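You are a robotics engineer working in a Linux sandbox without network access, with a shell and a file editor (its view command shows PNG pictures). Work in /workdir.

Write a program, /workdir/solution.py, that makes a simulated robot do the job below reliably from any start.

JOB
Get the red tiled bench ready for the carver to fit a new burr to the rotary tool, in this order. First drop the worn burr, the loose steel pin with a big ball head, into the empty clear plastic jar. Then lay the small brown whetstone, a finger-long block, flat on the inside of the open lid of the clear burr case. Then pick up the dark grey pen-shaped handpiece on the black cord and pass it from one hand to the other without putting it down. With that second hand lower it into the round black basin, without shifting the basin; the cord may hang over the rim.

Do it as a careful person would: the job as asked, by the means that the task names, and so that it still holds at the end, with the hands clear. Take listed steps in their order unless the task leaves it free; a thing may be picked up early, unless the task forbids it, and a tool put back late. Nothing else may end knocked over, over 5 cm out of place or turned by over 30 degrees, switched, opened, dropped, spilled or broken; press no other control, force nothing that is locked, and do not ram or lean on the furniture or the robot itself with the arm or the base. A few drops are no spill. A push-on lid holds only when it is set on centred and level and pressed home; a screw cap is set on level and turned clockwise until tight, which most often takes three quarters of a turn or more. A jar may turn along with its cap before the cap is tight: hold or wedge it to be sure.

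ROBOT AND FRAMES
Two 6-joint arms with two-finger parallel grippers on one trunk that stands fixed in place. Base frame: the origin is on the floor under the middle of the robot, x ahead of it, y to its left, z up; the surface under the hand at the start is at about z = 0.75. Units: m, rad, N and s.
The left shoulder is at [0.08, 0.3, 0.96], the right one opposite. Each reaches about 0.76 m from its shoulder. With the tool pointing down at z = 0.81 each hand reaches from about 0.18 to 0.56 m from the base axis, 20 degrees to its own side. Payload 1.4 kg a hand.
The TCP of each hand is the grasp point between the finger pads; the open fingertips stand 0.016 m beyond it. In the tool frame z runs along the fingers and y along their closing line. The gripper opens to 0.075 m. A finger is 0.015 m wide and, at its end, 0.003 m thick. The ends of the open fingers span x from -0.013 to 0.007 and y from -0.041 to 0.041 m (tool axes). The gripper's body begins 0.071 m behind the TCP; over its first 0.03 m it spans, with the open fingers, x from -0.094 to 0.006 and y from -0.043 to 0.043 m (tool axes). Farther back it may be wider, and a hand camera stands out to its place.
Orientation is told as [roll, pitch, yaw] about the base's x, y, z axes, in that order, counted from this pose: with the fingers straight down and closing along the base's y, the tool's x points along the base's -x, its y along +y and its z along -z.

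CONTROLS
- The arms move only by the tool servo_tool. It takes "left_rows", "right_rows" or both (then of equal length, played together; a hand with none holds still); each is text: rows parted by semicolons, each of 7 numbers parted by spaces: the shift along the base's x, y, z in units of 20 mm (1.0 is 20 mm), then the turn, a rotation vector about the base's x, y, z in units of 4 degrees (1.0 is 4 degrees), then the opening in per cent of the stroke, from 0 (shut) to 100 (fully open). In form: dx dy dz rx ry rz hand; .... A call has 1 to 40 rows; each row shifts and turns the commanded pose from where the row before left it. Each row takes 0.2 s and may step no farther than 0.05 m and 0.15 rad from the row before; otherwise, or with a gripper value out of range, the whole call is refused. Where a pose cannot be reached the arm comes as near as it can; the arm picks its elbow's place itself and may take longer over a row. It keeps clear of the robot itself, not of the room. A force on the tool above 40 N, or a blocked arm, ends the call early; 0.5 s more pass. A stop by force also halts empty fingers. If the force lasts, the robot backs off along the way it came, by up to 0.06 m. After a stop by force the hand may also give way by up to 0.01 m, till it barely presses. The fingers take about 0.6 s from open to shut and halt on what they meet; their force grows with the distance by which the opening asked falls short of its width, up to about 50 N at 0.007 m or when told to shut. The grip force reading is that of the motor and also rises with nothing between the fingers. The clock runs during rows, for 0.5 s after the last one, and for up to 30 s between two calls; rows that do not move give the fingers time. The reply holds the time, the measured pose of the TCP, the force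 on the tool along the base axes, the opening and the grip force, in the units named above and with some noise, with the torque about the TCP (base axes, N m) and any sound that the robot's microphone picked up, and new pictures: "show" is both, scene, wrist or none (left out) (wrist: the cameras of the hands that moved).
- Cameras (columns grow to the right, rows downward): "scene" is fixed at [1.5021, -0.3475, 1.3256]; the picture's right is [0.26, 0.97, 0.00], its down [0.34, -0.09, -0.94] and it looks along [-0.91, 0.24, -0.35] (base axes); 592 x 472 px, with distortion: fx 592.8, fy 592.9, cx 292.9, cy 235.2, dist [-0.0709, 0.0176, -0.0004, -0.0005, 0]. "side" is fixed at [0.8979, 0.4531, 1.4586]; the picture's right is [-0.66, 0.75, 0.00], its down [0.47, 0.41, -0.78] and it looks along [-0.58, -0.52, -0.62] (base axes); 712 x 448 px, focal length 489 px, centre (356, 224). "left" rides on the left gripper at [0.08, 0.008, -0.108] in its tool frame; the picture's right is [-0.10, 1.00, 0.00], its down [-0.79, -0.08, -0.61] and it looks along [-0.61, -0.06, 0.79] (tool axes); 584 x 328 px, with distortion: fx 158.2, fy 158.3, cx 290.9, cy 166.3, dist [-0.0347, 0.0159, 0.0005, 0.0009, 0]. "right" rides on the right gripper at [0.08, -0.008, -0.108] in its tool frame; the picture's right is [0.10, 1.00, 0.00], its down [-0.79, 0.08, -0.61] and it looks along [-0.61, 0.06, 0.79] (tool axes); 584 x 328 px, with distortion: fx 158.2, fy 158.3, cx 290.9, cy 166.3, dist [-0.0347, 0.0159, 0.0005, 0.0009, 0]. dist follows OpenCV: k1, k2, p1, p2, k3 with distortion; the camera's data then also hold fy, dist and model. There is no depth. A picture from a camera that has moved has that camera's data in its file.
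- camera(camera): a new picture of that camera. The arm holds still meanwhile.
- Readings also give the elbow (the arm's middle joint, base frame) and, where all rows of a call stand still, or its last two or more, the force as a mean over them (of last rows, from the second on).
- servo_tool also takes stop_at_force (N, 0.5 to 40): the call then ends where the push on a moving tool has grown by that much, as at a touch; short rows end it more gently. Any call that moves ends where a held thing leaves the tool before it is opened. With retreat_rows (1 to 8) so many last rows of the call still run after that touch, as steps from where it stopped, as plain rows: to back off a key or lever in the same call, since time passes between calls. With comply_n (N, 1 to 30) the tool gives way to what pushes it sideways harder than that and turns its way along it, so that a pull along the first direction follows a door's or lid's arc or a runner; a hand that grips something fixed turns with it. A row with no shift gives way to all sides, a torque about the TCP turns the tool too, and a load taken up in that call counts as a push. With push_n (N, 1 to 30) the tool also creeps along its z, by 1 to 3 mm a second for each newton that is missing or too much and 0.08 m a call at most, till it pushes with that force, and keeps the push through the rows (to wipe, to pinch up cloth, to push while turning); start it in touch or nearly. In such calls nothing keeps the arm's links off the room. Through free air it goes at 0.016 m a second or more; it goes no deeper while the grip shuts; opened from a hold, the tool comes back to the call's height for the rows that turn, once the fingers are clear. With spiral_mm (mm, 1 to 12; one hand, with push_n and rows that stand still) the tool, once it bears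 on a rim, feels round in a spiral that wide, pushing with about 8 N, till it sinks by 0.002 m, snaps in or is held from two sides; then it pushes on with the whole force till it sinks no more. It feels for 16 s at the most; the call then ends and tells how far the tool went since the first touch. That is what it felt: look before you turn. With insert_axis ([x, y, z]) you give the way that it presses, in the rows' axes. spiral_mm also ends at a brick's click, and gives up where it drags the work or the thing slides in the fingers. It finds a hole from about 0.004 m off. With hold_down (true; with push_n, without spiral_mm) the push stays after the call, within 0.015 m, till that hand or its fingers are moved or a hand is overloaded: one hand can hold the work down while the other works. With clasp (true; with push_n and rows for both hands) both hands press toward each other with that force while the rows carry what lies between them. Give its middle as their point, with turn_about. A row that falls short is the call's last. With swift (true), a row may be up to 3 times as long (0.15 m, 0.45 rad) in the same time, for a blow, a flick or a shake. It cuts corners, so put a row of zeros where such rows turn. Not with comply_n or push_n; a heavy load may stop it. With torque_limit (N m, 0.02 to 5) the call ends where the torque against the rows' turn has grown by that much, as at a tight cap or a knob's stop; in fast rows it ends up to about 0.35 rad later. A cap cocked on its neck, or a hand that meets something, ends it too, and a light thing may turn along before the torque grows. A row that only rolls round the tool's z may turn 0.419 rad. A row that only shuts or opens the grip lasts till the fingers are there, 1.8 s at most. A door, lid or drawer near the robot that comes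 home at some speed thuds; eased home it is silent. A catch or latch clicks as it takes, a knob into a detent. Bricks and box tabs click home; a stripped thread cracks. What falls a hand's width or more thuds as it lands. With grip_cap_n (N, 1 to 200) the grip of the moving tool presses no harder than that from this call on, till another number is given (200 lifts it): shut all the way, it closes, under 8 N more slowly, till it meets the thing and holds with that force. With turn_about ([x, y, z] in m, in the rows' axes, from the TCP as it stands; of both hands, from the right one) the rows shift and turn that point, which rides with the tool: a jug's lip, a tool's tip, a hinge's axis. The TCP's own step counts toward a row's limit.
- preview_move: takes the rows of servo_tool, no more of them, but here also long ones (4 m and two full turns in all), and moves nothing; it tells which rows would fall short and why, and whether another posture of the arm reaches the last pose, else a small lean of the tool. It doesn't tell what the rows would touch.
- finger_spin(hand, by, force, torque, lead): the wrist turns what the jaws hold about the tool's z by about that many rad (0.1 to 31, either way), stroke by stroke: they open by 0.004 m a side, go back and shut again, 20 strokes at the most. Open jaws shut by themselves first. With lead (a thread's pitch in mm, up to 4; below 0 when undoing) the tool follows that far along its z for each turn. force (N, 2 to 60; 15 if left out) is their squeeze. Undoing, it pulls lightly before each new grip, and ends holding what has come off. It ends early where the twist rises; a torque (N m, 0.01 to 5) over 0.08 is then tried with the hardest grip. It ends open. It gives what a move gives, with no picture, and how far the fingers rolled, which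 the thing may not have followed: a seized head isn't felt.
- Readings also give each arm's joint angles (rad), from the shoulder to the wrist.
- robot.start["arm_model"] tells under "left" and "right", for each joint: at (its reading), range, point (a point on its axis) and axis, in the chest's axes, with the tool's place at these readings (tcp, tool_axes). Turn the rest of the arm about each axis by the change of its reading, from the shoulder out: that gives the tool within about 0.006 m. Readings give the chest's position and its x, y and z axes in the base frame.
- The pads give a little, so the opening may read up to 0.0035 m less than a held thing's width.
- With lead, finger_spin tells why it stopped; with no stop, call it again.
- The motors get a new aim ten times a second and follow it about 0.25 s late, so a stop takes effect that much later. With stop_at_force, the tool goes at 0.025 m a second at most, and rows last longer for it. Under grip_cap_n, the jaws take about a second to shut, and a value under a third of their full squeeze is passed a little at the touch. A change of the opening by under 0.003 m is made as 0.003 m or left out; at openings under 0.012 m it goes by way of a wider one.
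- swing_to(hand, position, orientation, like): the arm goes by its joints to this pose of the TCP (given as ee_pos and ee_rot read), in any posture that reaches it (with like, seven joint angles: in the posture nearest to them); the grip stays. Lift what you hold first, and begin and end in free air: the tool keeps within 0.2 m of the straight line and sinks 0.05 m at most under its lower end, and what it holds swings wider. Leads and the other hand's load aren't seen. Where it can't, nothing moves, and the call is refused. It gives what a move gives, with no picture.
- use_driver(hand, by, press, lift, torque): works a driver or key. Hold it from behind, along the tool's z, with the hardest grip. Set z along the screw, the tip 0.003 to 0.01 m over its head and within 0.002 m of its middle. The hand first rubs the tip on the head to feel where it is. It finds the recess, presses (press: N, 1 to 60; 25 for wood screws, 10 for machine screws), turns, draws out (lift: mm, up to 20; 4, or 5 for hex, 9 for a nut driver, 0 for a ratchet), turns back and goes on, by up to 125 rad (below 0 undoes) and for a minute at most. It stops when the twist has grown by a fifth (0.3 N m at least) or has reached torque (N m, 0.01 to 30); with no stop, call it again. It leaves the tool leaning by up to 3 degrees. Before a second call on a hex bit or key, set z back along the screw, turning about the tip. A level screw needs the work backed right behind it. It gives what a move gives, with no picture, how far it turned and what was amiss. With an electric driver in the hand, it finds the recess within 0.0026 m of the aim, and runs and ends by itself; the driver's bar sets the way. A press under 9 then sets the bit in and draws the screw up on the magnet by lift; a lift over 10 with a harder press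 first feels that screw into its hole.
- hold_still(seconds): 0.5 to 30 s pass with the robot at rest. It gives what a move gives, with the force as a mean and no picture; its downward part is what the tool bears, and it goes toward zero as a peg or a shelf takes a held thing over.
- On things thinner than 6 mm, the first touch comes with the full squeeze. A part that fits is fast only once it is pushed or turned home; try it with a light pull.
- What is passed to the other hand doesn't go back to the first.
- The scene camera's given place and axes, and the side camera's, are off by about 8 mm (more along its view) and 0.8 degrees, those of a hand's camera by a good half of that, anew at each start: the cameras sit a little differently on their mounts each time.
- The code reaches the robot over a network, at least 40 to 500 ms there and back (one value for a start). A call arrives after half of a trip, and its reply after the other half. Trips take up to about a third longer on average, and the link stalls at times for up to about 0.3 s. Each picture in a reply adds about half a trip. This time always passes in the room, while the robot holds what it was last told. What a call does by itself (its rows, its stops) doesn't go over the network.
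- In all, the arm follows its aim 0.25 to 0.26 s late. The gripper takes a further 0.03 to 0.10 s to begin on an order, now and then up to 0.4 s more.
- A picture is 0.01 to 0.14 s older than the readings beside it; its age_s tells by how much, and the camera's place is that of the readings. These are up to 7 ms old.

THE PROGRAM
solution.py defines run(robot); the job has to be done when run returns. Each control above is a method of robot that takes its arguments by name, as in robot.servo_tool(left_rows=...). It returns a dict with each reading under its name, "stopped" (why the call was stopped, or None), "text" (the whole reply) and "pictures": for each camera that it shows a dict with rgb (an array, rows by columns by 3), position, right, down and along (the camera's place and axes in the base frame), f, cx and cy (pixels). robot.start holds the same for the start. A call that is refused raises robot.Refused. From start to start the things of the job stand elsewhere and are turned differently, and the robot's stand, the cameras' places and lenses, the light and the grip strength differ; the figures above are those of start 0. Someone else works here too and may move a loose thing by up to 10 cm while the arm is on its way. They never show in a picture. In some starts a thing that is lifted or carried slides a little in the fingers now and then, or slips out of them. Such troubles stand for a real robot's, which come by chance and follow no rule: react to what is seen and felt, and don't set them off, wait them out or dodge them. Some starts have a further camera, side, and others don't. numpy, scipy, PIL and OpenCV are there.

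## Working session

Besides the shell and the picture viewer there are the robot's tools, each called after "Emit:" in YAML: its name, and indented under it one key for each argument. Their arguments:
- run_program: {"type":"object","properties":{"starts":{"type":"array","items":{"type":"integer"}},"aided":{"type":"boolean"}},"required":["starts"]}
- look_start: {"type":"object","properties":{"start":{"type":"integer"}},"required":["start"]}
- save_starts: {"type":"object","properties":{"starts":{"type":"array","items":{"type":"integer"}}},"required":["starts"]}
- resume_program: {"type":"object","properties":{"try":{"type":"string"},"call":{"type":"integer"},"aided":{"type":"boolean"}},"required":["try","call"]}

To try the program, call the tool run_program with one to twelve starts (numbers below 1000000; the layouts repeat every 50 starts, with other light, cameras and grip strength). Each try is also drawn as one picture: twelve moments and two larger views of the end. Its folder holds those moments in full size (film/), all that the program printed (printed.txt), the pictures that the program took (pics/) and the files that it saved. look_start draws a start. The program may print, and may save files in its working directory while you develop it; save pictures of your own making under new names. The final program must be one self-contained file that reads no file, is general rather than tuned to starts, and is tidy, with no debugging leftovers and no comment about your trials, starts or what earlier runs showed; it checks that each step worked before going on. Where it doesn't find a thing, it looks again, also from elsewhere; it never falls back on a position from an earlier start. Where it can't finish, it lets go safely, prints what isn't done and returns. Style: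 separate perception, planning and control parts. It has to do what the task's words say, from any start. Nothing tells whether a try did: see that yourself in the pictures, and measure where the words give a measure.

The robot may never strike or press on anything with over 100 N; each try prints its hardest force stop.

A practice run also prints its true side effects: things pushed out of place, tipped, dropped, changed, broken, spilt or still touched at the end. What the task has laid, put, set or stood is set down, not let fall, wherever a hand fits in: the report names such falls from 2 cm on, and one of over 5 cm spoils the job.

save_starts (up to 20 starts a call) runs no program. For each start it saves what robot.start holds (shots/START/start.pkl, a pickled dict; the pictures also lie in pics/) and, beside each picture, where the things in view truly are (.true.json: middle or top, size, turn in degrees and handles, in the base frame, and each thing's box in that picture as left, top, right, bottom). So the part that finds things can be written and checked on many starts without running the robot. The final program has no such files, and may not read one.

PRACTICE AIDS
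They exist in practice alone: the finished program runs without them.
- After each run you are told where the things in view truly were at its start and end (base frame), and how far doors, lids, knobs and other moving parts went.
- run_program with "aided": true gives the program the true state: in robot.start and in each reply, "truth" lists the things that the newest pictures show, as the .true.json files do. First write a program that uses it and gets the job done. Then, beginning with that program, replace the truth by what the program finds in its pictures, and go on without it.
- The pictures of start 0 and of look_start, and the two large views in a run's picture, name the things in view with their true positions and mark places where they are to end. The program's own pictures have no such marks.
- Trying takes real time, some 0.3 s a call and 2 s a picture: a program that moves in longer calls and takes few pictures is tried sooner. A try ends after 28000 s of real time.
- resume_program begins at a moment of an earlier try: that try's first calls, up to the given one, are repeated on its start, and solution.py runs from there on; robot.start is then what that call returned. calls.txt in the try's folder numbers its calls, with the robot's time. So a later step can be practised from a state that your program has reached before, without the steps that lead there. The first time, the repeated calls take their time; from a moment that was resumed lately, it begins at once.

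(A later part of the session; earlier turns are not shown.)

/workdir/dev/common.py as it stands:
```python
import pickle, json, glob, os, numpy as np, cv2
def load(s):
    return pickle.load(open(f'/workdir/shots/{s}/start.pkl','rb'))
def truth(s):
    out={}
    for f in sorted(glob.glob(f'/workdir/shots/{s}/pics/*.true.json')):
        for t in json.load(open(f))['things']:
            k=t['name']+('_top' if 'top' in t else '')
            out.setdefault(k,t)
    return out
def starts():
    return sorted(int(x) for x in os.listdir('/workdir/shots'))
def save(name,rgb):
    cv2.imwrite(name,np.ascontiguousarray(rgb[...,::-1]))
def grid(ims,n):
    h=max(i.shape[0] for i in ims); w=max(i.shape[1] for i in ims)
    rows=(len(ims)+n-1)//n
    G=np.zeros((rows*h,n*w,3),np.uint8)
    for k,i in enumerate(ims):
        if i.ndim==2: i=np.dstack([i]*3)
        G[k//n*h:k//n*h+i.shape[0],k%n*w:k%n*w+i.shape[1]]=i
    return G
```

```bash
cd /workdir/dev; python3 -c "
from common import *
allk={}
for s in starts():
    t=truth(s); d=load(s)
    def g(k,f='centre'):
        return t[k].get(f) if k in t else None
    for k in t: allk.setdefault(k,t[k])
    print(s,len(d['pictures']),'burr',g('round burr'),g('round burr','yaw'),'jar',g('plastic jar_top','top'),'ws',g('small whetstone'),g('small whetstone','yaw'),'lid',g('burr case lid_top','top'),'hp',g('rotary handpiece'),g('rotary handpiece','yaw'),'bas',g('black rubber basin_top','top'))
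for k,v in allk.items(): print(k,{a:b for a,b in v.items() if a not in('name','box')})
for s in starts():
    d=load(s); p=d['pictures']
    print(s,d['left_ee_pos'],d['right_ee_pos'],p['scene']['position'],p['scene']['rgb'].shape,p['scene']['f'],p['side']['position'] if 'side' in p else None,p['left']['rgb'].shape,p['left']['f'])
"
```

```text
0 4 burr [0.406, -0.17, 0.753] -90.0 jar [0.5, -0.35, 0.753] ws [0.322, 0.265, 0.757] 94.0 lid [0.513, 0.23, 0.754] hp [0.54, -0.21, 0.763] -90.0 bas [0.52, 0.02, 0.754]
1 4 burr [0.406, -0.12, 0.753] -90.0 jar [0.5, -0.3, 0.753] ws [0.344, 0.361, 0.757] -59.0 lid [0.513, 0.28, 0.754] hp [0.54, -0.16, 0.763] -90.0 bas [0.52, 0.07, 0.754]
2 4 burr [0.356, -0.17, 0.753] -90.0 jar [0.45, -0.35, 0.753] ws [0.306, 0.179, 0.757] 47.0 lid [0.463, 0.23, 0.754] hp [0.49, -0.21, 0.763] -90.0 bas [0.47, 0.02, 0.754]
3 4 burr [0.456, -0.12, 0.753] -90.0 jar [0.55, -0.3, 0.753] ws [0.409, 0.322, 0.757] -6.0 lid [0.563, 0.28, 0.754] hp [0.59, -0.16, 0.763] -90.0 bas [0.57, 0.07, 0.754]
4 4 burr [0.406, -0.12, 0.753] -90.0 jar [0.5, -0.3, 0.753] ws [0.311, 0.322, 0.757] -140.0 lid [0.513, 0.28, 0.754] hp [0.54, -0.16, 0.763] -90.0 bas [0.52, 0.07, 0.754]
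5 4 burr [0.406, -0.12, 0.753] -90.0 jar [0.5, -0.3, 0.753] ws [0.34, 0.367, 0.757] 139.0 lid [0.513, 0.28, 0.754] hp [0.54, -0.16, 0.763] -90.0 bas [0.52, 0.07, 0.754]
6 4 burr [0.356, -0.17, 0.753] -90.0 jar [0.45, -0.35, 0.753] ws [0.334, 0.334, 0.757] 14.0 lid [0.463, 0.23, 0.754] hp [0.49, -0.21, 0.763] -90.0 bas [0.47, 0.02, 0.754]
7 4 burr [0.456, -0.12, 0.753] -90.0 jar [0.55, -0.3, 0.753] ws [0.485, 0.372, 0.757] 88.0 lid [0.563, 0.28, 0.754] hp [0.59, -0.16, 0.763] -90.0 bas [0.57, 0.07, 0.754]
8 4 burr [0.356, -0.12, 0.753] -90.0 jar [0.45, -0.3, 0.753] ws [0.296, 0.287, 0.757] 180.0 lid [0.463, 0.28, 0.754] hp [0.49, -0.16, 0.763] -90.0 bas [0.47, 0.07, 0.754]
9 4 burr [0.456, -0.12, 0.753] -90.0 jar [0.55, -0.3, 0.753] ws [0.477, 0.367, 0.757] -77.0 lid [0.563, 0.28, 0.754] hp [0.59, -0.16, 0.763] -90.0 bas [0.57, 0.07, 0.754]
10 4 burr [0.356, -0.07, 0.753] -90.0 jar [0.45, -0.25, 0.753] ws [0.294, 0.294, 0.757] 130.0 lid [0.463, 0.33, 0.754] hp [0.49, -0.11, 0.763] -90.0 bas [0.47, 0.12, 0.754]
11 4 burr [0.356, -0.12, 0.753] -90.0 jar [0.45, -0.3, 0.753] ws [0.368, 0.338, 0.757] 92.0 lid [0.463, 0.28, 0.754] hp [0.49, -0.16, 0.763] -90.0 bas [0.47, 0.07, 0.754]
12 4 burr [0.406, -0.12, 0.753] -90.0 jar [0.5, -0.3, 0.753] ws [0.392, 0.243, 0.757] -172.0 lid [0.513, 0.28, 0.754] hp [0.54, -0.16, 0.763] -90.0 bas [0.52, 0.07, 0.754]
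13 4 burr [0.356, -0.12, 0.753] -90.0 jar [0.45, -0.3, 0.753] ws [0.294, 0.199, 0.757] -172.0 lid [0.463, 0.28, 0.754] hp [0.49, -0.16, 0.763] -90.0 bas [0.47, 0.07, 0.754]
14 4 burr [0.356, -0.17, 0.753] -90.0 jar [0.45, -0.35, 0.753] ws [0.266, 0.208, 0.757] 164.0 lid [0.463, 0.23, 0.754] hp [0.49, -0.21, 0.763] -90.0 bas [0.47, 0.02, 0.754]
15 4 burr [0.406, -0.12, 0.753] -90.0 jar [0.5, -0.3, 0.753] ws [0.408, 0.358, 0.757] 106.0 lid [0.513, 0.28, 0.754] hp [0.54, -0.16, 0.763] -90.0 bas [0.52, 0.07, 0.754]
16 4 burr [0.356, -0.07, 0.753] -90.0 jar [0.45, -0.25, 0.753] ws [0.312, 0.343, 0.757] -163.0 lid [0.463, 0.33, 0.754] hp [0.49, -0.11, 0.763] -90.0 bas [0.47, 0.12, 0.754]
17 4 burr [0.406, -0.17, 0.753] -90.0 jar [0.5, -0.35, 0.753] ws [0.365, 0.289, 0.757] 88.0 lid [0.513, 0.23, 0.754] hp [0.54, -0.21, 0.763] -90.0 bas [0.52, 0.02, 0.754]
18 4 burr [0.456, -0.12, 0.753] -90.0 jar [0.55, -0.3, 0.753] ws [0.357, 0.127, 0.757] 76.0 lid [0.563, 0.28, 0.754] hp [0.59, -0.16, 0.763] -90.0 bas [0.57, 0.07, 0.754]
19 4 burr [0.456, -0.17, 0.753] -90.0 jar [0.55, -0.35, 0.753] ws [0.405, 0.081, 0.757] -34.0 lid [0.563, 0.23, 0.754] hp [0.59, -0.21, 0.763] -90.0 bas [0.57, 0.02, 0.754]
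20 4 burr [0.406, -0.12, 0.753] -90.0 jar [0.5, -0.3, 0.753] ws [0.375, 0.321, 0.757] 171.0 lid [0.513, 0.28, 0.754] hp [0.54, -0.16, 0.763] -90.0 bas [0.52, 0.07, 0.754]
21 4 burr [0.406, -0.12, 0.753] -90.0 jar [0.5, -0.3, 0.753] ws [0.329, 0.11, 0.757] 61.0 lid [0.513, 0.28, 0.754] hp [0.54, -0.16, 0.763] -90.0 bas [0.52, 0.07, 0.754]
22 4 burr [0.406, -0.07, 0.753] -90.0 jar [0.5, -0.25, 0.753] ws [0.334, 0.342, 0.757] -103.0 lid [0.513, 0.33, 0.754] hp [0.54, -0.11, 0.763] -90.0 bas [0.52, 0.12, 0.754]
23 4 burr [0.456, -0.12, 0.753] -90.0 jar [0.55, -0.3, 0.753] ws [0.475, 0.26, 0.757] -92.0 lid [0.563, 0.28, 0.754] hp [0.59, -0.16, 0.763] -90.0 bas [0.57, 0.07, 0.754]
24 4 burr [0.456, -0.17, 0.753] -90.0 jar [0.55, -0.35, 0.753] ws [0.45, 0.191, 0.757] -156.0 lid [0.563, 0.23, 0.754] hp [0.59, -0.21, 0.763] -90.0 bas [0.57, 0.02, 0.754]
25 4 burr [0.356, -0.12, 0.753] -90.0 jar [0.45, -0.3, 0.753] ws [0.354, 0.35, 0.757] -130.0 lid [0.463, 0.28, 0.754] hp [0.49, -0.16, 0.763] -90.0 bas [0.47, 0.07, 0.754]
26 4 burr [0.406, -0.12, 0.753] -90.0 jar [0.5, -0.3, 0.753] ws [0.402, 0.392, 0.757] -170.0 lid [0.513, 0.28, 0.754] hp [0.54, -0.16, 0.763] -90.0 bas [0.52, 0.07, 0.754]
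27 4 burr [0.406, -0.07, 0.753] -90.0 jar [0.5, -0.25, 0.753] ws [0.399, 0.324, 0.757] 37.0 lid [0.513, 0.33, 0.754] hp [0.54, -0.11, 0.763] -90.0 bas [0.52, 0.12, 0.754]
28 4 burr [0.406, -0.12, 0.753] -90.0 jar [0.5, -0.3, 0.753] ws [0.401, 0.342, 0.757] -48.0 lid [0.513, 0.28, 0.754] hp [0.54, -0.16, 0.763] -90.0 bas [0.52, 0.07, 0.754]
29 4 burr [0.356, -0.17, 0.753] -90.0 jar [0.45, -0.35, 0.753] ws [0.327, 0.268, 0.757] 108.0 lid [0.463, 0.23, 0.754] hp [0.49, -0.21, 0.763] -90.0 bas [0.47, 0.02, 0.754]
30 4 burr [0.406, -0.12, 0.753] -90.0 jar [0.5, -0.3, 0.753] ws [0.338, 0.179, 0.757] 139.0 lid [0.513, 0.28, 0.754] hp [0.54, -0.16, 0.763] -90.0 bas [0.52, 0.07, 0.754]
31 4 burr [0.406, -0.12, 0.753] -90.0 jar [0.5, -0.3, 0.753] ws [0.309, 0.316, 0.757] -88.0 lid [0.513, 0.28, 0.754] hp [0.54, -0.16, 0.763] -90.0 bas [0.52, 0.07, 0.754]
32 4 burr [0.456, -0.12, 0.753] -90.0 jar [0.55, -0.3, 0.753] ws [0.411, 0.153, 0.757] -59.0 lid [0.563, 0.28, 0.754] hp [0.59, -0.16, 0.763] -90.0 bas [0.57, 0.07, 0.754]
33 4 burr [0.356, -0.17, 0.753] -90.0 jar [0.45, -0.35, 0.753] ws [0.269, 0.319, 0.757] -148.0 lid [0.463, 0.23, 0.754] hp [0.49, -0.21, 0.763] -90.0 bas [0.47, 0.02, 0.754]
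34 4 burr [0.406, -0.07, 0.753] -90.0 jar [0.5, -0.25, 0.753] ws [0.349, 0.359, 0.757] -67.0 lid [0.513, 0.33, 0.754] hp [0.54, -0.11, 0.763] -90.0 bas [0.52, 0.12, 0.754]
35 4 burr [0.456, -0.17, 0.753] -90.0 jar [0.55, -0.35, 0.753] ws [0.434, 0.192, 0.757] -55.0 lid [0.563, 0.23, 0.754] hp [0.59, -0.21, 0.763] -90.0 bas [0.57, 0.02, 0.754]
round burr {'centre': [0.406, -0.17, 0.753], 'size': [0.007, 0.007, 0.052], 'yaw': -90.0, 'tilt': 87, 'foot_top_z': [0.747, 0.758]}
plastic jar_top {'top': [0.5, -0.35, 0.753], 'size': [0.044, 0.044], 'yaw': -90.0}
small whetstone {'centre': [0.322, 0.265, 0.757], 'size': [0.078, 0.028, 0.014], 'yaw': 94.0, 'tilt': 0, 'foot_top_z': [0.75, 0.764]}
burr case lid_top {'top': [0.513, 0.23, 0.754], 'size': [0.112, 0.068], 'yaw': -90.0}
rotary handpiece {'centre': [0.54, -0.21, 0.763], 'size': [0.029, 0.027, 0.156], 'yaw': -90.0, 'tilt': 91, 'foot_top_z': [0.748, 0.778]}
black rubber basin_top {'top': [0.52, 0.02, 0.754], 'size': [0.12, 0.12], 'yaw': -90.0}
glue bottle {'centre': [0.45, 0.45, 0.799], 'size': [0.035, 0.035, 0.098], 'yaw': -90.0, 'tilt': 0, 'foot_top_z': [0.75, 0.848]}
burr case lid {'centre': [0.513, 0.23, 0.753], 'handles': [[0.475, 0.23, 0.755]], 'moves': 'turns', 'axis': [0.0, -1.0, 0.0], 'pivot': [0.552, 0.23, 0.76], 'now': 180.0, 'shut_open': [0.0, 180.0]}
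marking scriber {'centre': [0.38, 0.533, 0.759], 'size': [0.154, 0.018, 0.018], 'yaw': -90.0, 'tilt': 0, 'foot_top_z': [0.75, 0.768]}
flame burr {'centre': [0.59, 0.256, 0.77], 'size': [0.004, 0.004, 0.044], 'yaw': -90.0, 'tilt': 53, 'foot_top_z': [0.755, 0.785]}
cone burr {'centre': [0.593, 0.262, 0.772], 'size': [0.004, 0.004, 0.051], 'yaw': -90.0, 'tilt': 54, 'foot_top_z': [0.755, 0.789]}
drum burr {'centre': [0.59, 0.25, 0.77], 'size': [0.004, 0.004, 0.042], 'yaw': -90.0, 'tilt': 54, 'foot_top_z': [0.755, 0.784]}
burr rack {'centre': [0.58, 0.23, 0.762], 'moves': 'turns', 'axis': [0.0, -1.0, 0.0], 'pivot': [0.573, 0.23, 0.757], 'now': 38.7, 'shut_open': [0.0, 75.0]}
ball burr {'centre': [0.589, 0.244, 0.769], 'size': [0.005, 0.005, 0.04], 'yaw': -90.0, 'tilt': 54, 'foot_top_z': [0.755, 0.783]}
needle burr {'centre': [0.593, 0.239, 0.772], 'size': [0.003, 0.003, 0.051], 'yaw': -90.0, 'tilt': 54, 'foot_top_z': [0.756, 0.789]}
plastic jar {'centre': [0.5, -0.3, 0.797], 'size': [0.076, 0.074, 0.094], 'yaw': -90.0, 'tilt': 0, 'foot_top_z': [0.75, 0.844]}
collet ring {'centre': [0.491, -0.21, 0.763], 'handles': [[0.491, -0.21, 0.763]], 'moves': 'turns', 'axis': [-1.0, 0.0, -0.02], 'pivot': [0.491, -0.21, 0.763], 'now': 0.0, 'shut_open': [0.0, 60.0]}
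handpiece rest {'centre': [0.71, -0.4, 0.765], 'size': [0.07, 0.05, 0.03], 'yaw': -90.0, 'tilt': 0, 'foot_top_z': [0.75, 0.78]}
handpiece cord {'centre': [0.746, -0.237, 0.757], 'corners': [[0.89, -0.32, 0.77], [0.716, -0.09, 0.757], [0.683, -0.097, 0.765], [0.636, -0.353, 0.753]], 'top_z': 0.77}
black rubber basin {'centre': [0.57, 0.07, 0.786], 'size': [0.23, 0.224, 0.072], 'yaw': -90.0, 'tilt': 0, 'foot_top_z': [0.75, 0.822]}
pale stick offcut {'centre': [0.786, -0.158, 0.756], 'size': [0.074, 0.022, 0.012], 'yaw': -68.0, 'tilt': 0, 'foot_top_z': [0.75, 0.762]}
power switch {'centre': [0.837, -0.366, 0.842], 'moves': 'turns', 'axis': [0.0, 1.0, 0.0], 'pivot': [0.838, -0.366, 0.839], 'now': -14.0, 'shut_open': [-14.0, 14.0]}
burr case {'centre': [0.54, 0.23, 0.756], 'size': [0.116, 0.074, 0.012], 'yaw': -90.0, 'tilt': 0, 'foot_top_z': [0.75, 0.762]}
large whetstone {'centre': [0.63, -0.58, 0.764], 'size': [0.18, 0.06, 0.028], 'yaw': -10.0, 'tilt': 0, 'foot_top_z': [0.75, 0.778]}
direction switch {'centre': [0.786, -0.368, 0.845], 'handles': [[0.786, -0.368, 0.846]], 'moves': 'slides', 'axis': [0.0, -1.0, 0.0], 'now': 0.0, 'shut_open': [0.0, 0.016]}
0 [0.3059, 0.3024, 1.0333] [0.2343, -0.1387, 1.0343] [ 1.5021 -0.3475  1.3256] (472, 592, 3) 592.8 [0.8979 0.4531 1.4586] (328, 584, 3) 158.2
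1 [0.397, 0.2994, 0.885] [0.3985, -0.2992, 0.8846] [ 1.2131 -0.2132  1.1449] (472, 592, 3) 557.7 [1.0243 0.4485 1.4153] (328, 584, 3) 158.2
2 [0.3981, 0.3028, 0.8857] [0.3976, -0.3029, 0.8847] [ 1.1368 -0.2536  1.2039] (472, 592, 3) 536.5 [ 1.3673 -0.2604  2.1823] (328, 584, 3) 158.2
3 [0.238, 0.1361, 1.0339] [0.397, -0.3003, 0.8844] [1.1328 0.371  1.3088] (472, 592, 3) 534.6 [0.546  0.5605 1.6056] (328, 584, 3) 158.2
4 [0.2392, 0.1341, 1.0338] [0.3983, -0.2996, 0.8846] [1.2201 0.1373 1.1635] (472, 592, 3) 534.1 [0.7978 0.54   1.5136] (328, 584, 3) 158.2
5 [0.3978, 0.3033, 0.8858] [0.398, -0.3008, 0.8848] [ 1.2009 -0.2487  1.1486] (472, 592, 3) 562.8 [0.7517 0.5806 1.556 ] (328, 584, 3) 158.2
6 [0.244, 0.1225, 1.033] [0.2525, -0.4679, 1.033] [ 1.1368 -0.3326  1.2677] (472, 592, 3) 505.6 [ 0.8784 -0.604   1.9431] (328, 584, 3) 158.2
7 [0.2342, 0.1425, 1.0338] [0.3974, -0.2993, 0.8844] [1.2838 0.1103 1.2192] (472, 592, 3) 504.3 [ 0.8248 -0.5424  1.4995] (328, 584, 3) 158.2
8 [0.2367, 0.1373, 1.0348] [0.3981, -0.3012, 0.8846] [1.5172 0.1435 1.172 ] (472, 592, 3) 592.8 [ 0.9788 -0.2272  1.478 ] (328, 584, 3) 158.2
9 [0.2308, 0.1446, 1.034] [0.3977, -0.303, 0.8845] [ 1.1997 -0.3278  1.2167] (472, 592, 3) 566.9 [1.0539 0.4227 1.4708] (328, 584, 3) 158.2
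10 [0.2434, 0.1251, 1.0335] [0.3979, -0.2992, 0.8842] [0.201  0.8372 1.2331] (472, 592, 3) 469.2 [0.8898 0.1209 1.6103] (328, 584, 3) 158.2
11 [0.3968, 0.3002, 0.8852] [0.3988, -0.3005, 0.8842] [ 1.4421 -0.4224  1.2301] (472, 592, 3) 592.8 [0.8914 0.716  1.805 ] (328, 584, 3) 158.2
12 [0.2433, 0.122, 1.0339] [0.3965, -0.2996, 0.8847] [ 1.5566 -0.0928  1.2407] (472, 592, 3) 592.8 [1.011  0.392  1.4033] (328, 584, 3) 158.2
13 [0.3995, 0.3008, 0.8853] [0.3969, -0.3007, 0.8844] [ 1.3524 -0.4331  1.4419] (472, 592, 3) 592.8 [1.2212 0.4112 1.6756] (328, 584, 3) 158.2
14 [0.3047, 0.2999, 1.0331] [0.2793, -0.1815, 1.0334] [ 1.0291 -0.4464  1.2699] (472, 592, 3) 563.7 [1.5263 0.6121 1.8332] (328, 584, 3) 158.2
15 [0.2341, 0.1426, 1.0337] [0.3944, -0.2999, 0.8845] [1.2183 0.2085 1.2038] (472, 592, 3) 512.2 [ 0.6598 -0.4778  1.6201] (328, 584, 3) 158.2
16 [0.2696, 0.1962, 1.0343] [0.3943, -0.3009, 0.8849] [1.0819 0.3805 1.2184] (472, 592, 3) 545.1 [ 0.7935 -0.351   1.5696] (328, 584, 3) 158.2
17 [0.305, 0.2996, 1.0333] [0.2529, -0.4704, 1.0336] [ 1.1896 -0.4326  1.1138] (472, 592, 3) 505.0 [0.9394 0.4595 1.4199] (328, 584, 3) 158.2
18 [0.3065, 0.2996, 1.0326] [0.2606, -0.4641, 1.0317] [ 1.1722 -0.45    1.3235] (472, 592, 3) 479.6 [0.7161 0.523  1.5881] (328, 584, 3) 158.2
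19 [0.3061, 0.2992, 1.0323] [0.2405, -0.4774, 1.0323] [0.0111 0.6615 1.1309] (472, 592, 3) 579.9 [ 0.8754 -0.614   1.5282] (328, 584, 3) 158.2
20 [0.3996, 0.3008, 0.8853] [0.3973, -0.2998, 0.8845] [ 1.0136 -0.4782  1.2862] (472, 592, 3) 553.4 [1.3731 0.3328 1.5807] (328, 584, 3) 158.2
21 [0.3065, 0.302, 1.0326] [0.2567, -0.4626, 1.0319] [ 1.2356 -0.9584  1.1875] (472, 592, 3) 592.8 [ 0.7831 -0.4822  1.6576] (328, 584, 3) 158.2
22 [0.24, 0.1278, 1.0343] [0.3981, -0.301, 0.8844] [0.4912 0.8165 1.3036] (472, 592, 3) 433.1 [ 1.1067 -0.1038  1.4049] (328, 584, 3) 158.2
23 [0.2454, 0.1223, 1.0335] [0.3971, -0.3, 0.8845] [1.2661 0.1735 1.0974] (472, 592, 3) 528.8 [0.9951 0.5879 1.8579] (328, 584, 3) 158.2
24 [0.3057, 0.3026, 1.0331] [0.2467, -0.4727, 1.033] [1.5822 0.0065 1.4023] (472, 592, 3) 592.8 [0.8984 0.5401 1.3771] (328, 584, 3) 158.2
25 [0.2359, 0.1393, 1.0342] [0.3976, -0.3007, 0.8845] [1.1939 0.1211 1.1321] (472, 592, 3) 519.7 [0.7314 0.4771 1.6064] (328, 584, 3) 158.2
26 [0.3979, 0.299, 0.8852] [0.3972, -0.3005, 0.8842] [ 1.0812 -0.4029  1.2849] (472, 592, 3) 575.7 [0.9946 0.5132 1.407 ] (328, 584, 3) 158.2
27 [0.2369, 0.1393, 1.0339] [0.3983, -0.3, 0.8847] [1.1583 0.2707 1.2573] (472, 592, 3) 541.6 [0.8883 0.5398 1.9381] (328, 584, 3) 158.2
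28 [0.3985, 0.3001, 0.8856] [0.3991, -0.3027, 0.8853] [ 1.1877 -0.2511  1.1735] (472, 592, 3) 555.5 [0.9988 0.2348 1.5511] (328, 584, 3) 158.2
29 [0.306, 0.3021, 1.0328] [0.2318, -0.1411, 1.0337] [ 1.1579 -0.0596  1.237 ] (472, 592, 3) 520.8 [ 1.109  -0.7244  1.5942] (328, 584, 3) 158.2
30 [0.2399, 0.1283, 1.0342] [0.3967, -0.3028, 0.8843] [1.0726 0.3882 1.3044] (472, 592, 3) 529.3 [0.2622 0.6889 1.4563] (328, 584, 3) 158.2
31 [0.2325, 0.1413, 1.0346] [0.3981, -0.2997, 0.8846] [1.2267 0.1725 1.0941] (472, 592, 3) 534.6 [ 1.1293 -0.634   1.6672] (328, 584, 3) 158.2
32 [0.3966, 0.2995, 0.8851] [0.3981, -0.2998, 0.8845] [1.2469 0.2211 1.14  ] (472, 592, 3) 536.9 [ 0.8548 -0.5262  1.4834] (328, 584, 3) 158.2
33 [0.398, 0.3, 0.8853] [0.3992, -0.2996, 0.8844] [ 1.0953 -0.394   1.2009] (472, 592, 3) 556.6 [ 1.355  -0.7345  2.0124] (328, 584, 3) 158.2
34 [0.2349, 0.1426, 1.034] [0.3979, -0.2994, 0.8844] [1.1656 0.3282 1.1807] (472, 592, 3) 536.2 [ 0.7976 -0.3582  1.5882] (328, 584, 3) 158.2
35 [0.3981, 0.2995, 0.885] [0.249, -0.4747, 1.0341] [1.2645 0.1669 1.1381] (472, 592, 3) 535.9 [ 1.0727 -0.882   2.2374] (328, 584, 3) 158.2
```

```bash
cd /workdir/dev; python3 -c "
from common import *
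save('g1.png',grid([load(s)['pictures']['scene']['rgb'] for s in range(0,9)],3))
save('g2.png',grid([load(s)['pictures']['side']['rgb'] for s in range(0,6)],2))
"
```

```text
(no output)
```

View /workdir/dev/g1.png

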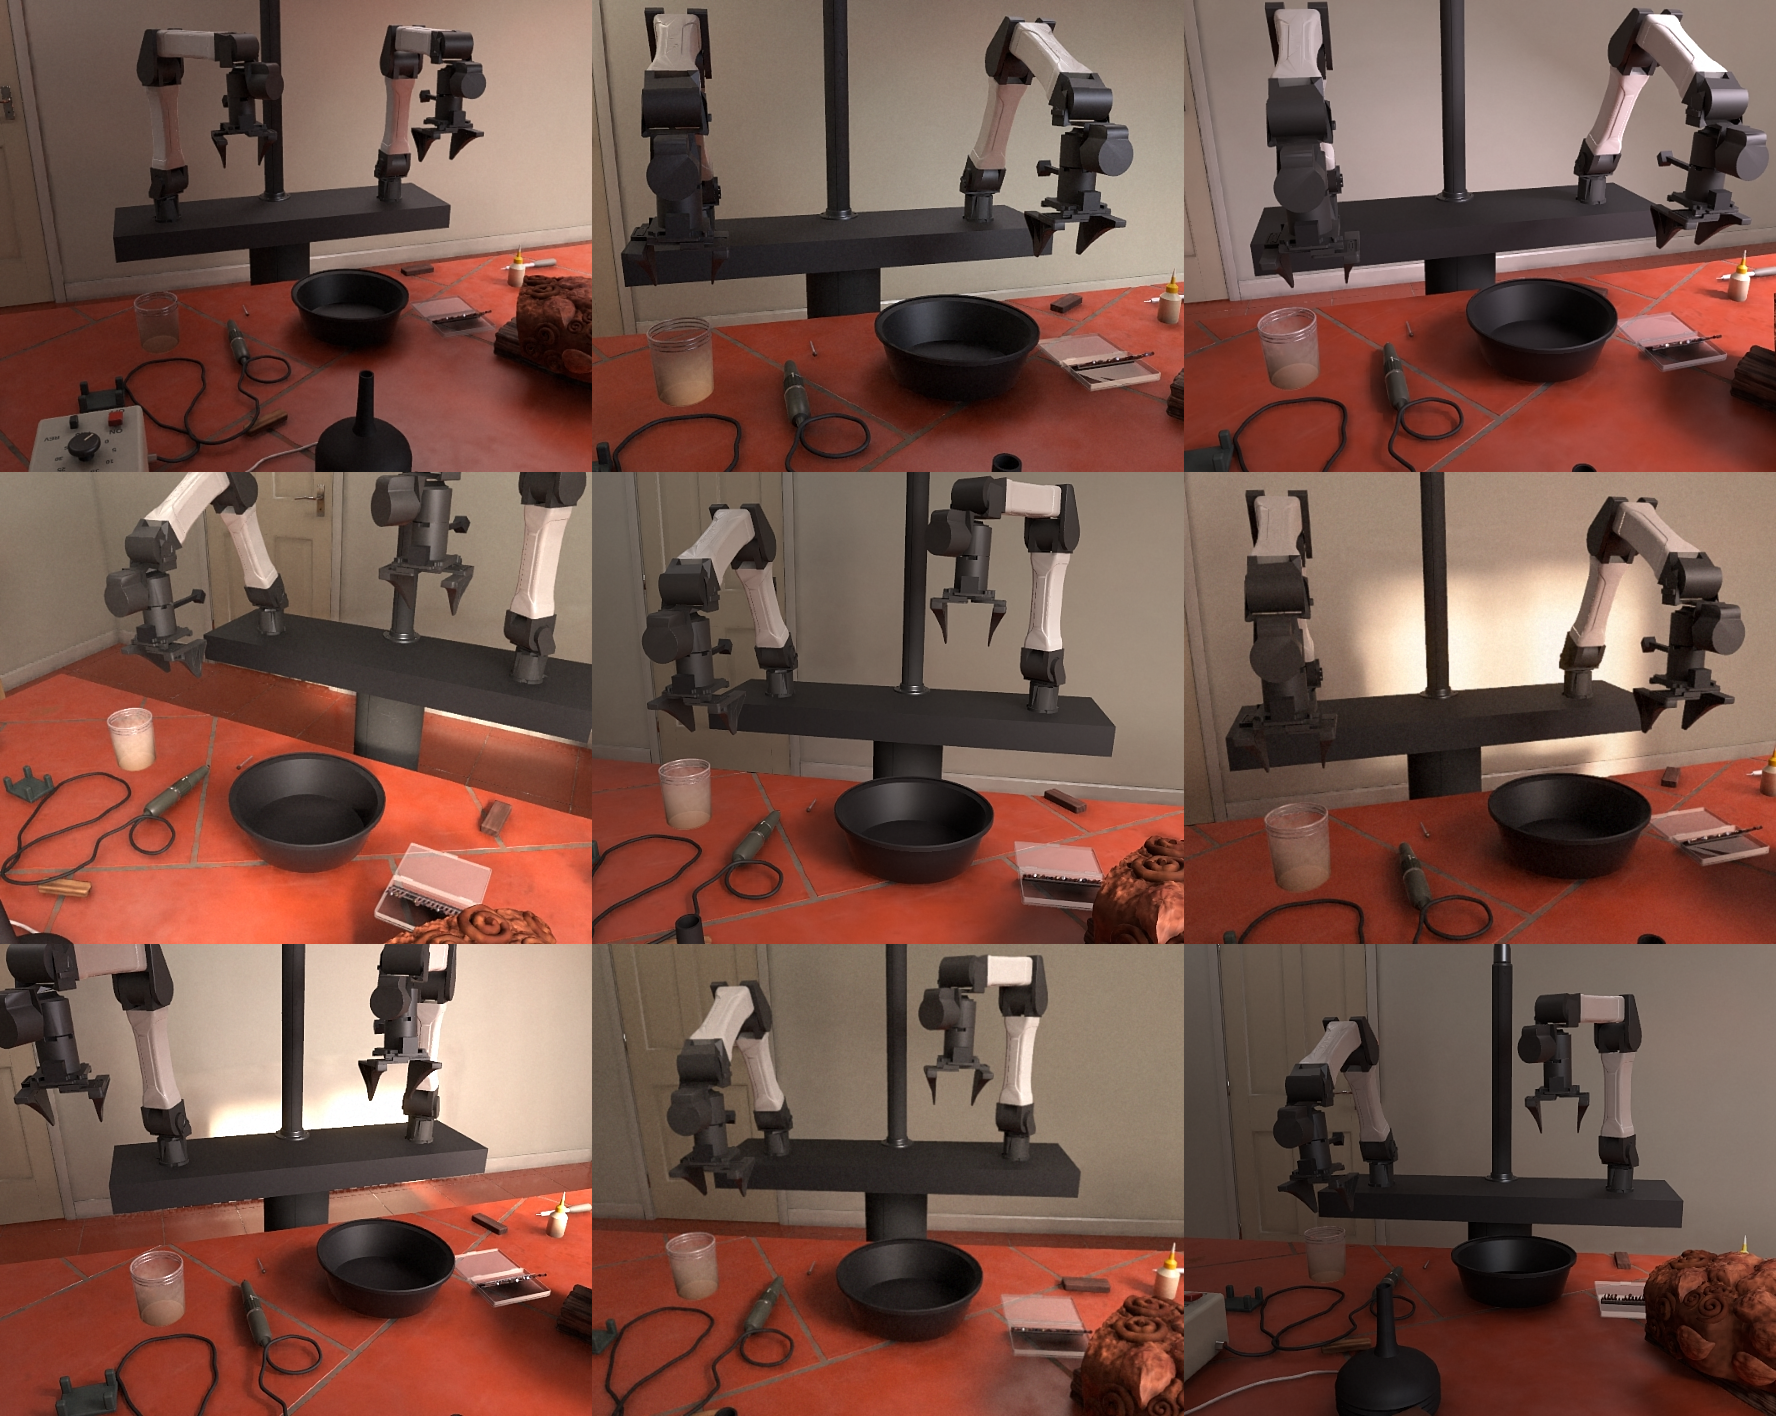

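View /workdir/dev/g2.png

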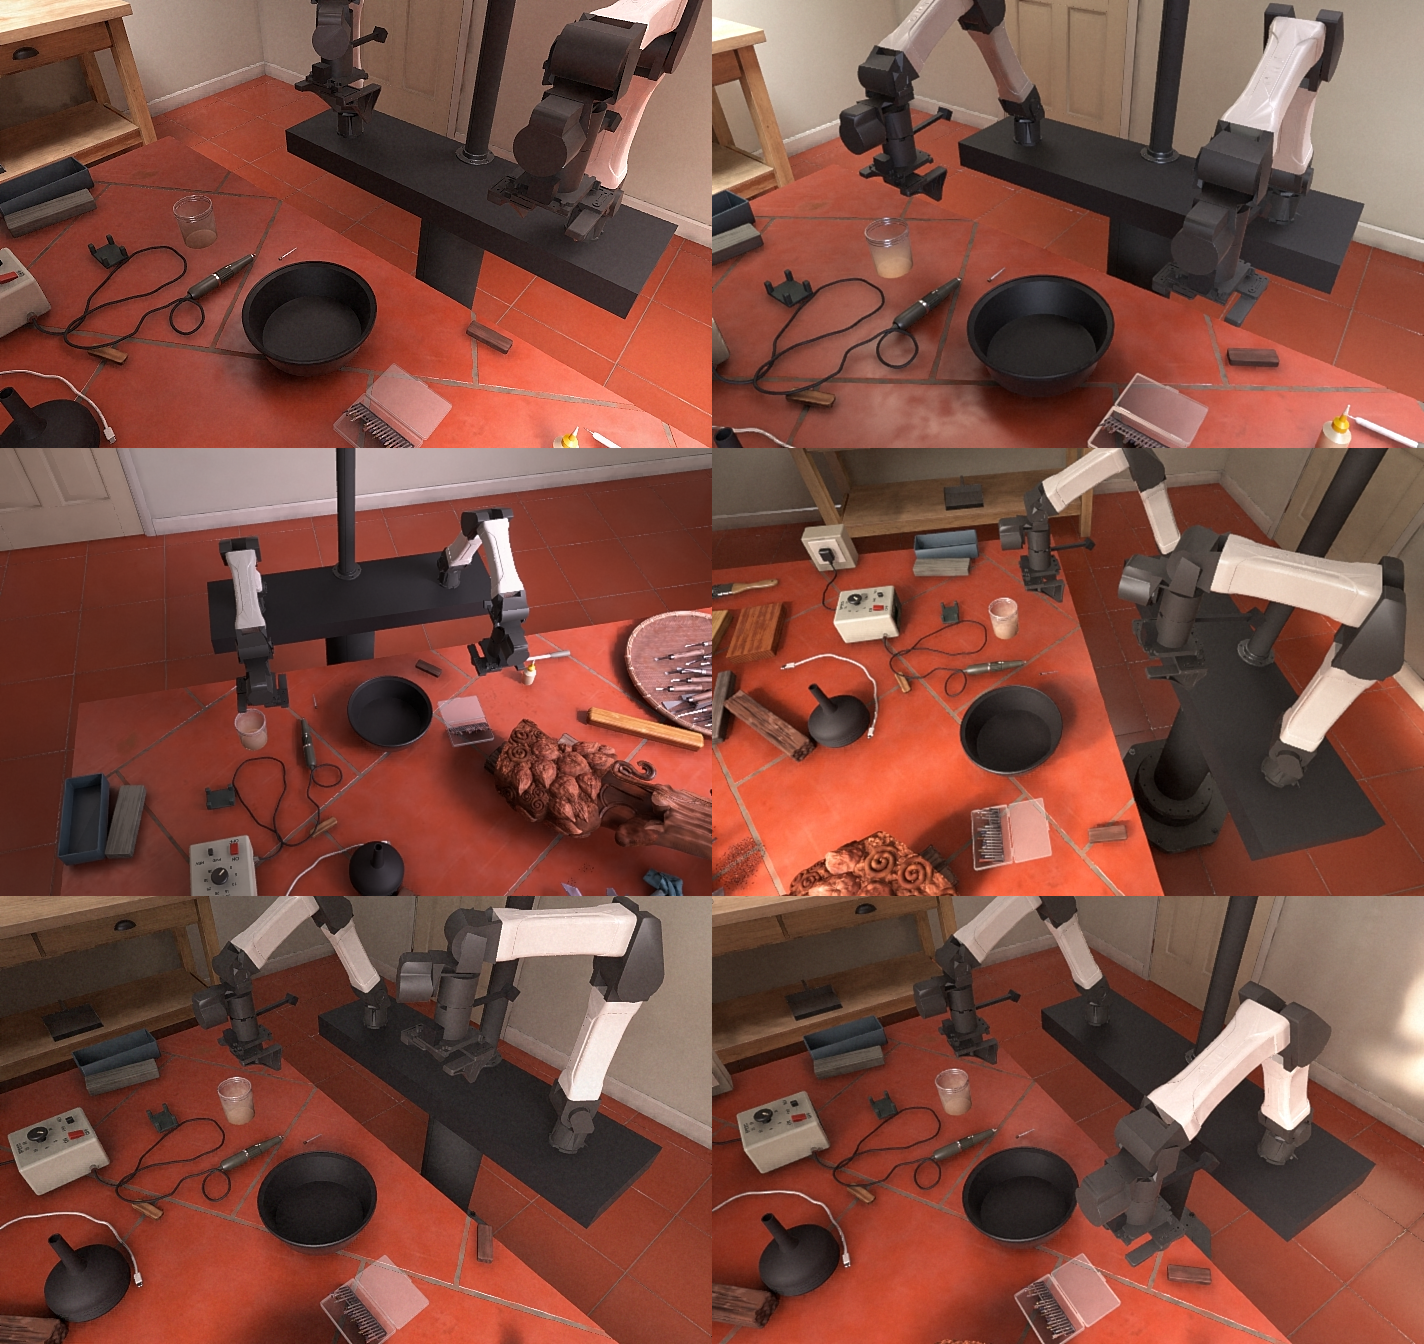

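```bash
cd /workdir/dev; python3 -c "
from common import *
ims=[]
for s in (1,2):
    for c in ('left','right'):
        ims.append(cv2.resize(load(s)['pictures'][c]['rgb'],None,fx=1.5,fy=1.5,interpolation=cv2.INTER_CUBIC))
save('g1.png',grid(ims,2))
def up(im,k=4,g=0.6):
    im=cv2.resize(im,None,fx=k,fy=k,interpolation=cv2.INTER_CUBIC)
    return (255*(im/255.)**g).astype(np.uint8)
a=load(10)['pictures']['scene']['rgb']; b=load(22)['pictures']['scene']['rgb']; c=load(21)['pictures']['scene']['rgb'];d=load(19)['pictures']['scene']['rgb']
save('g2.png',grid([up(x,1.4,0.7) for x in (a,b,c,d)],2))
"
```

```text
(no output)
```

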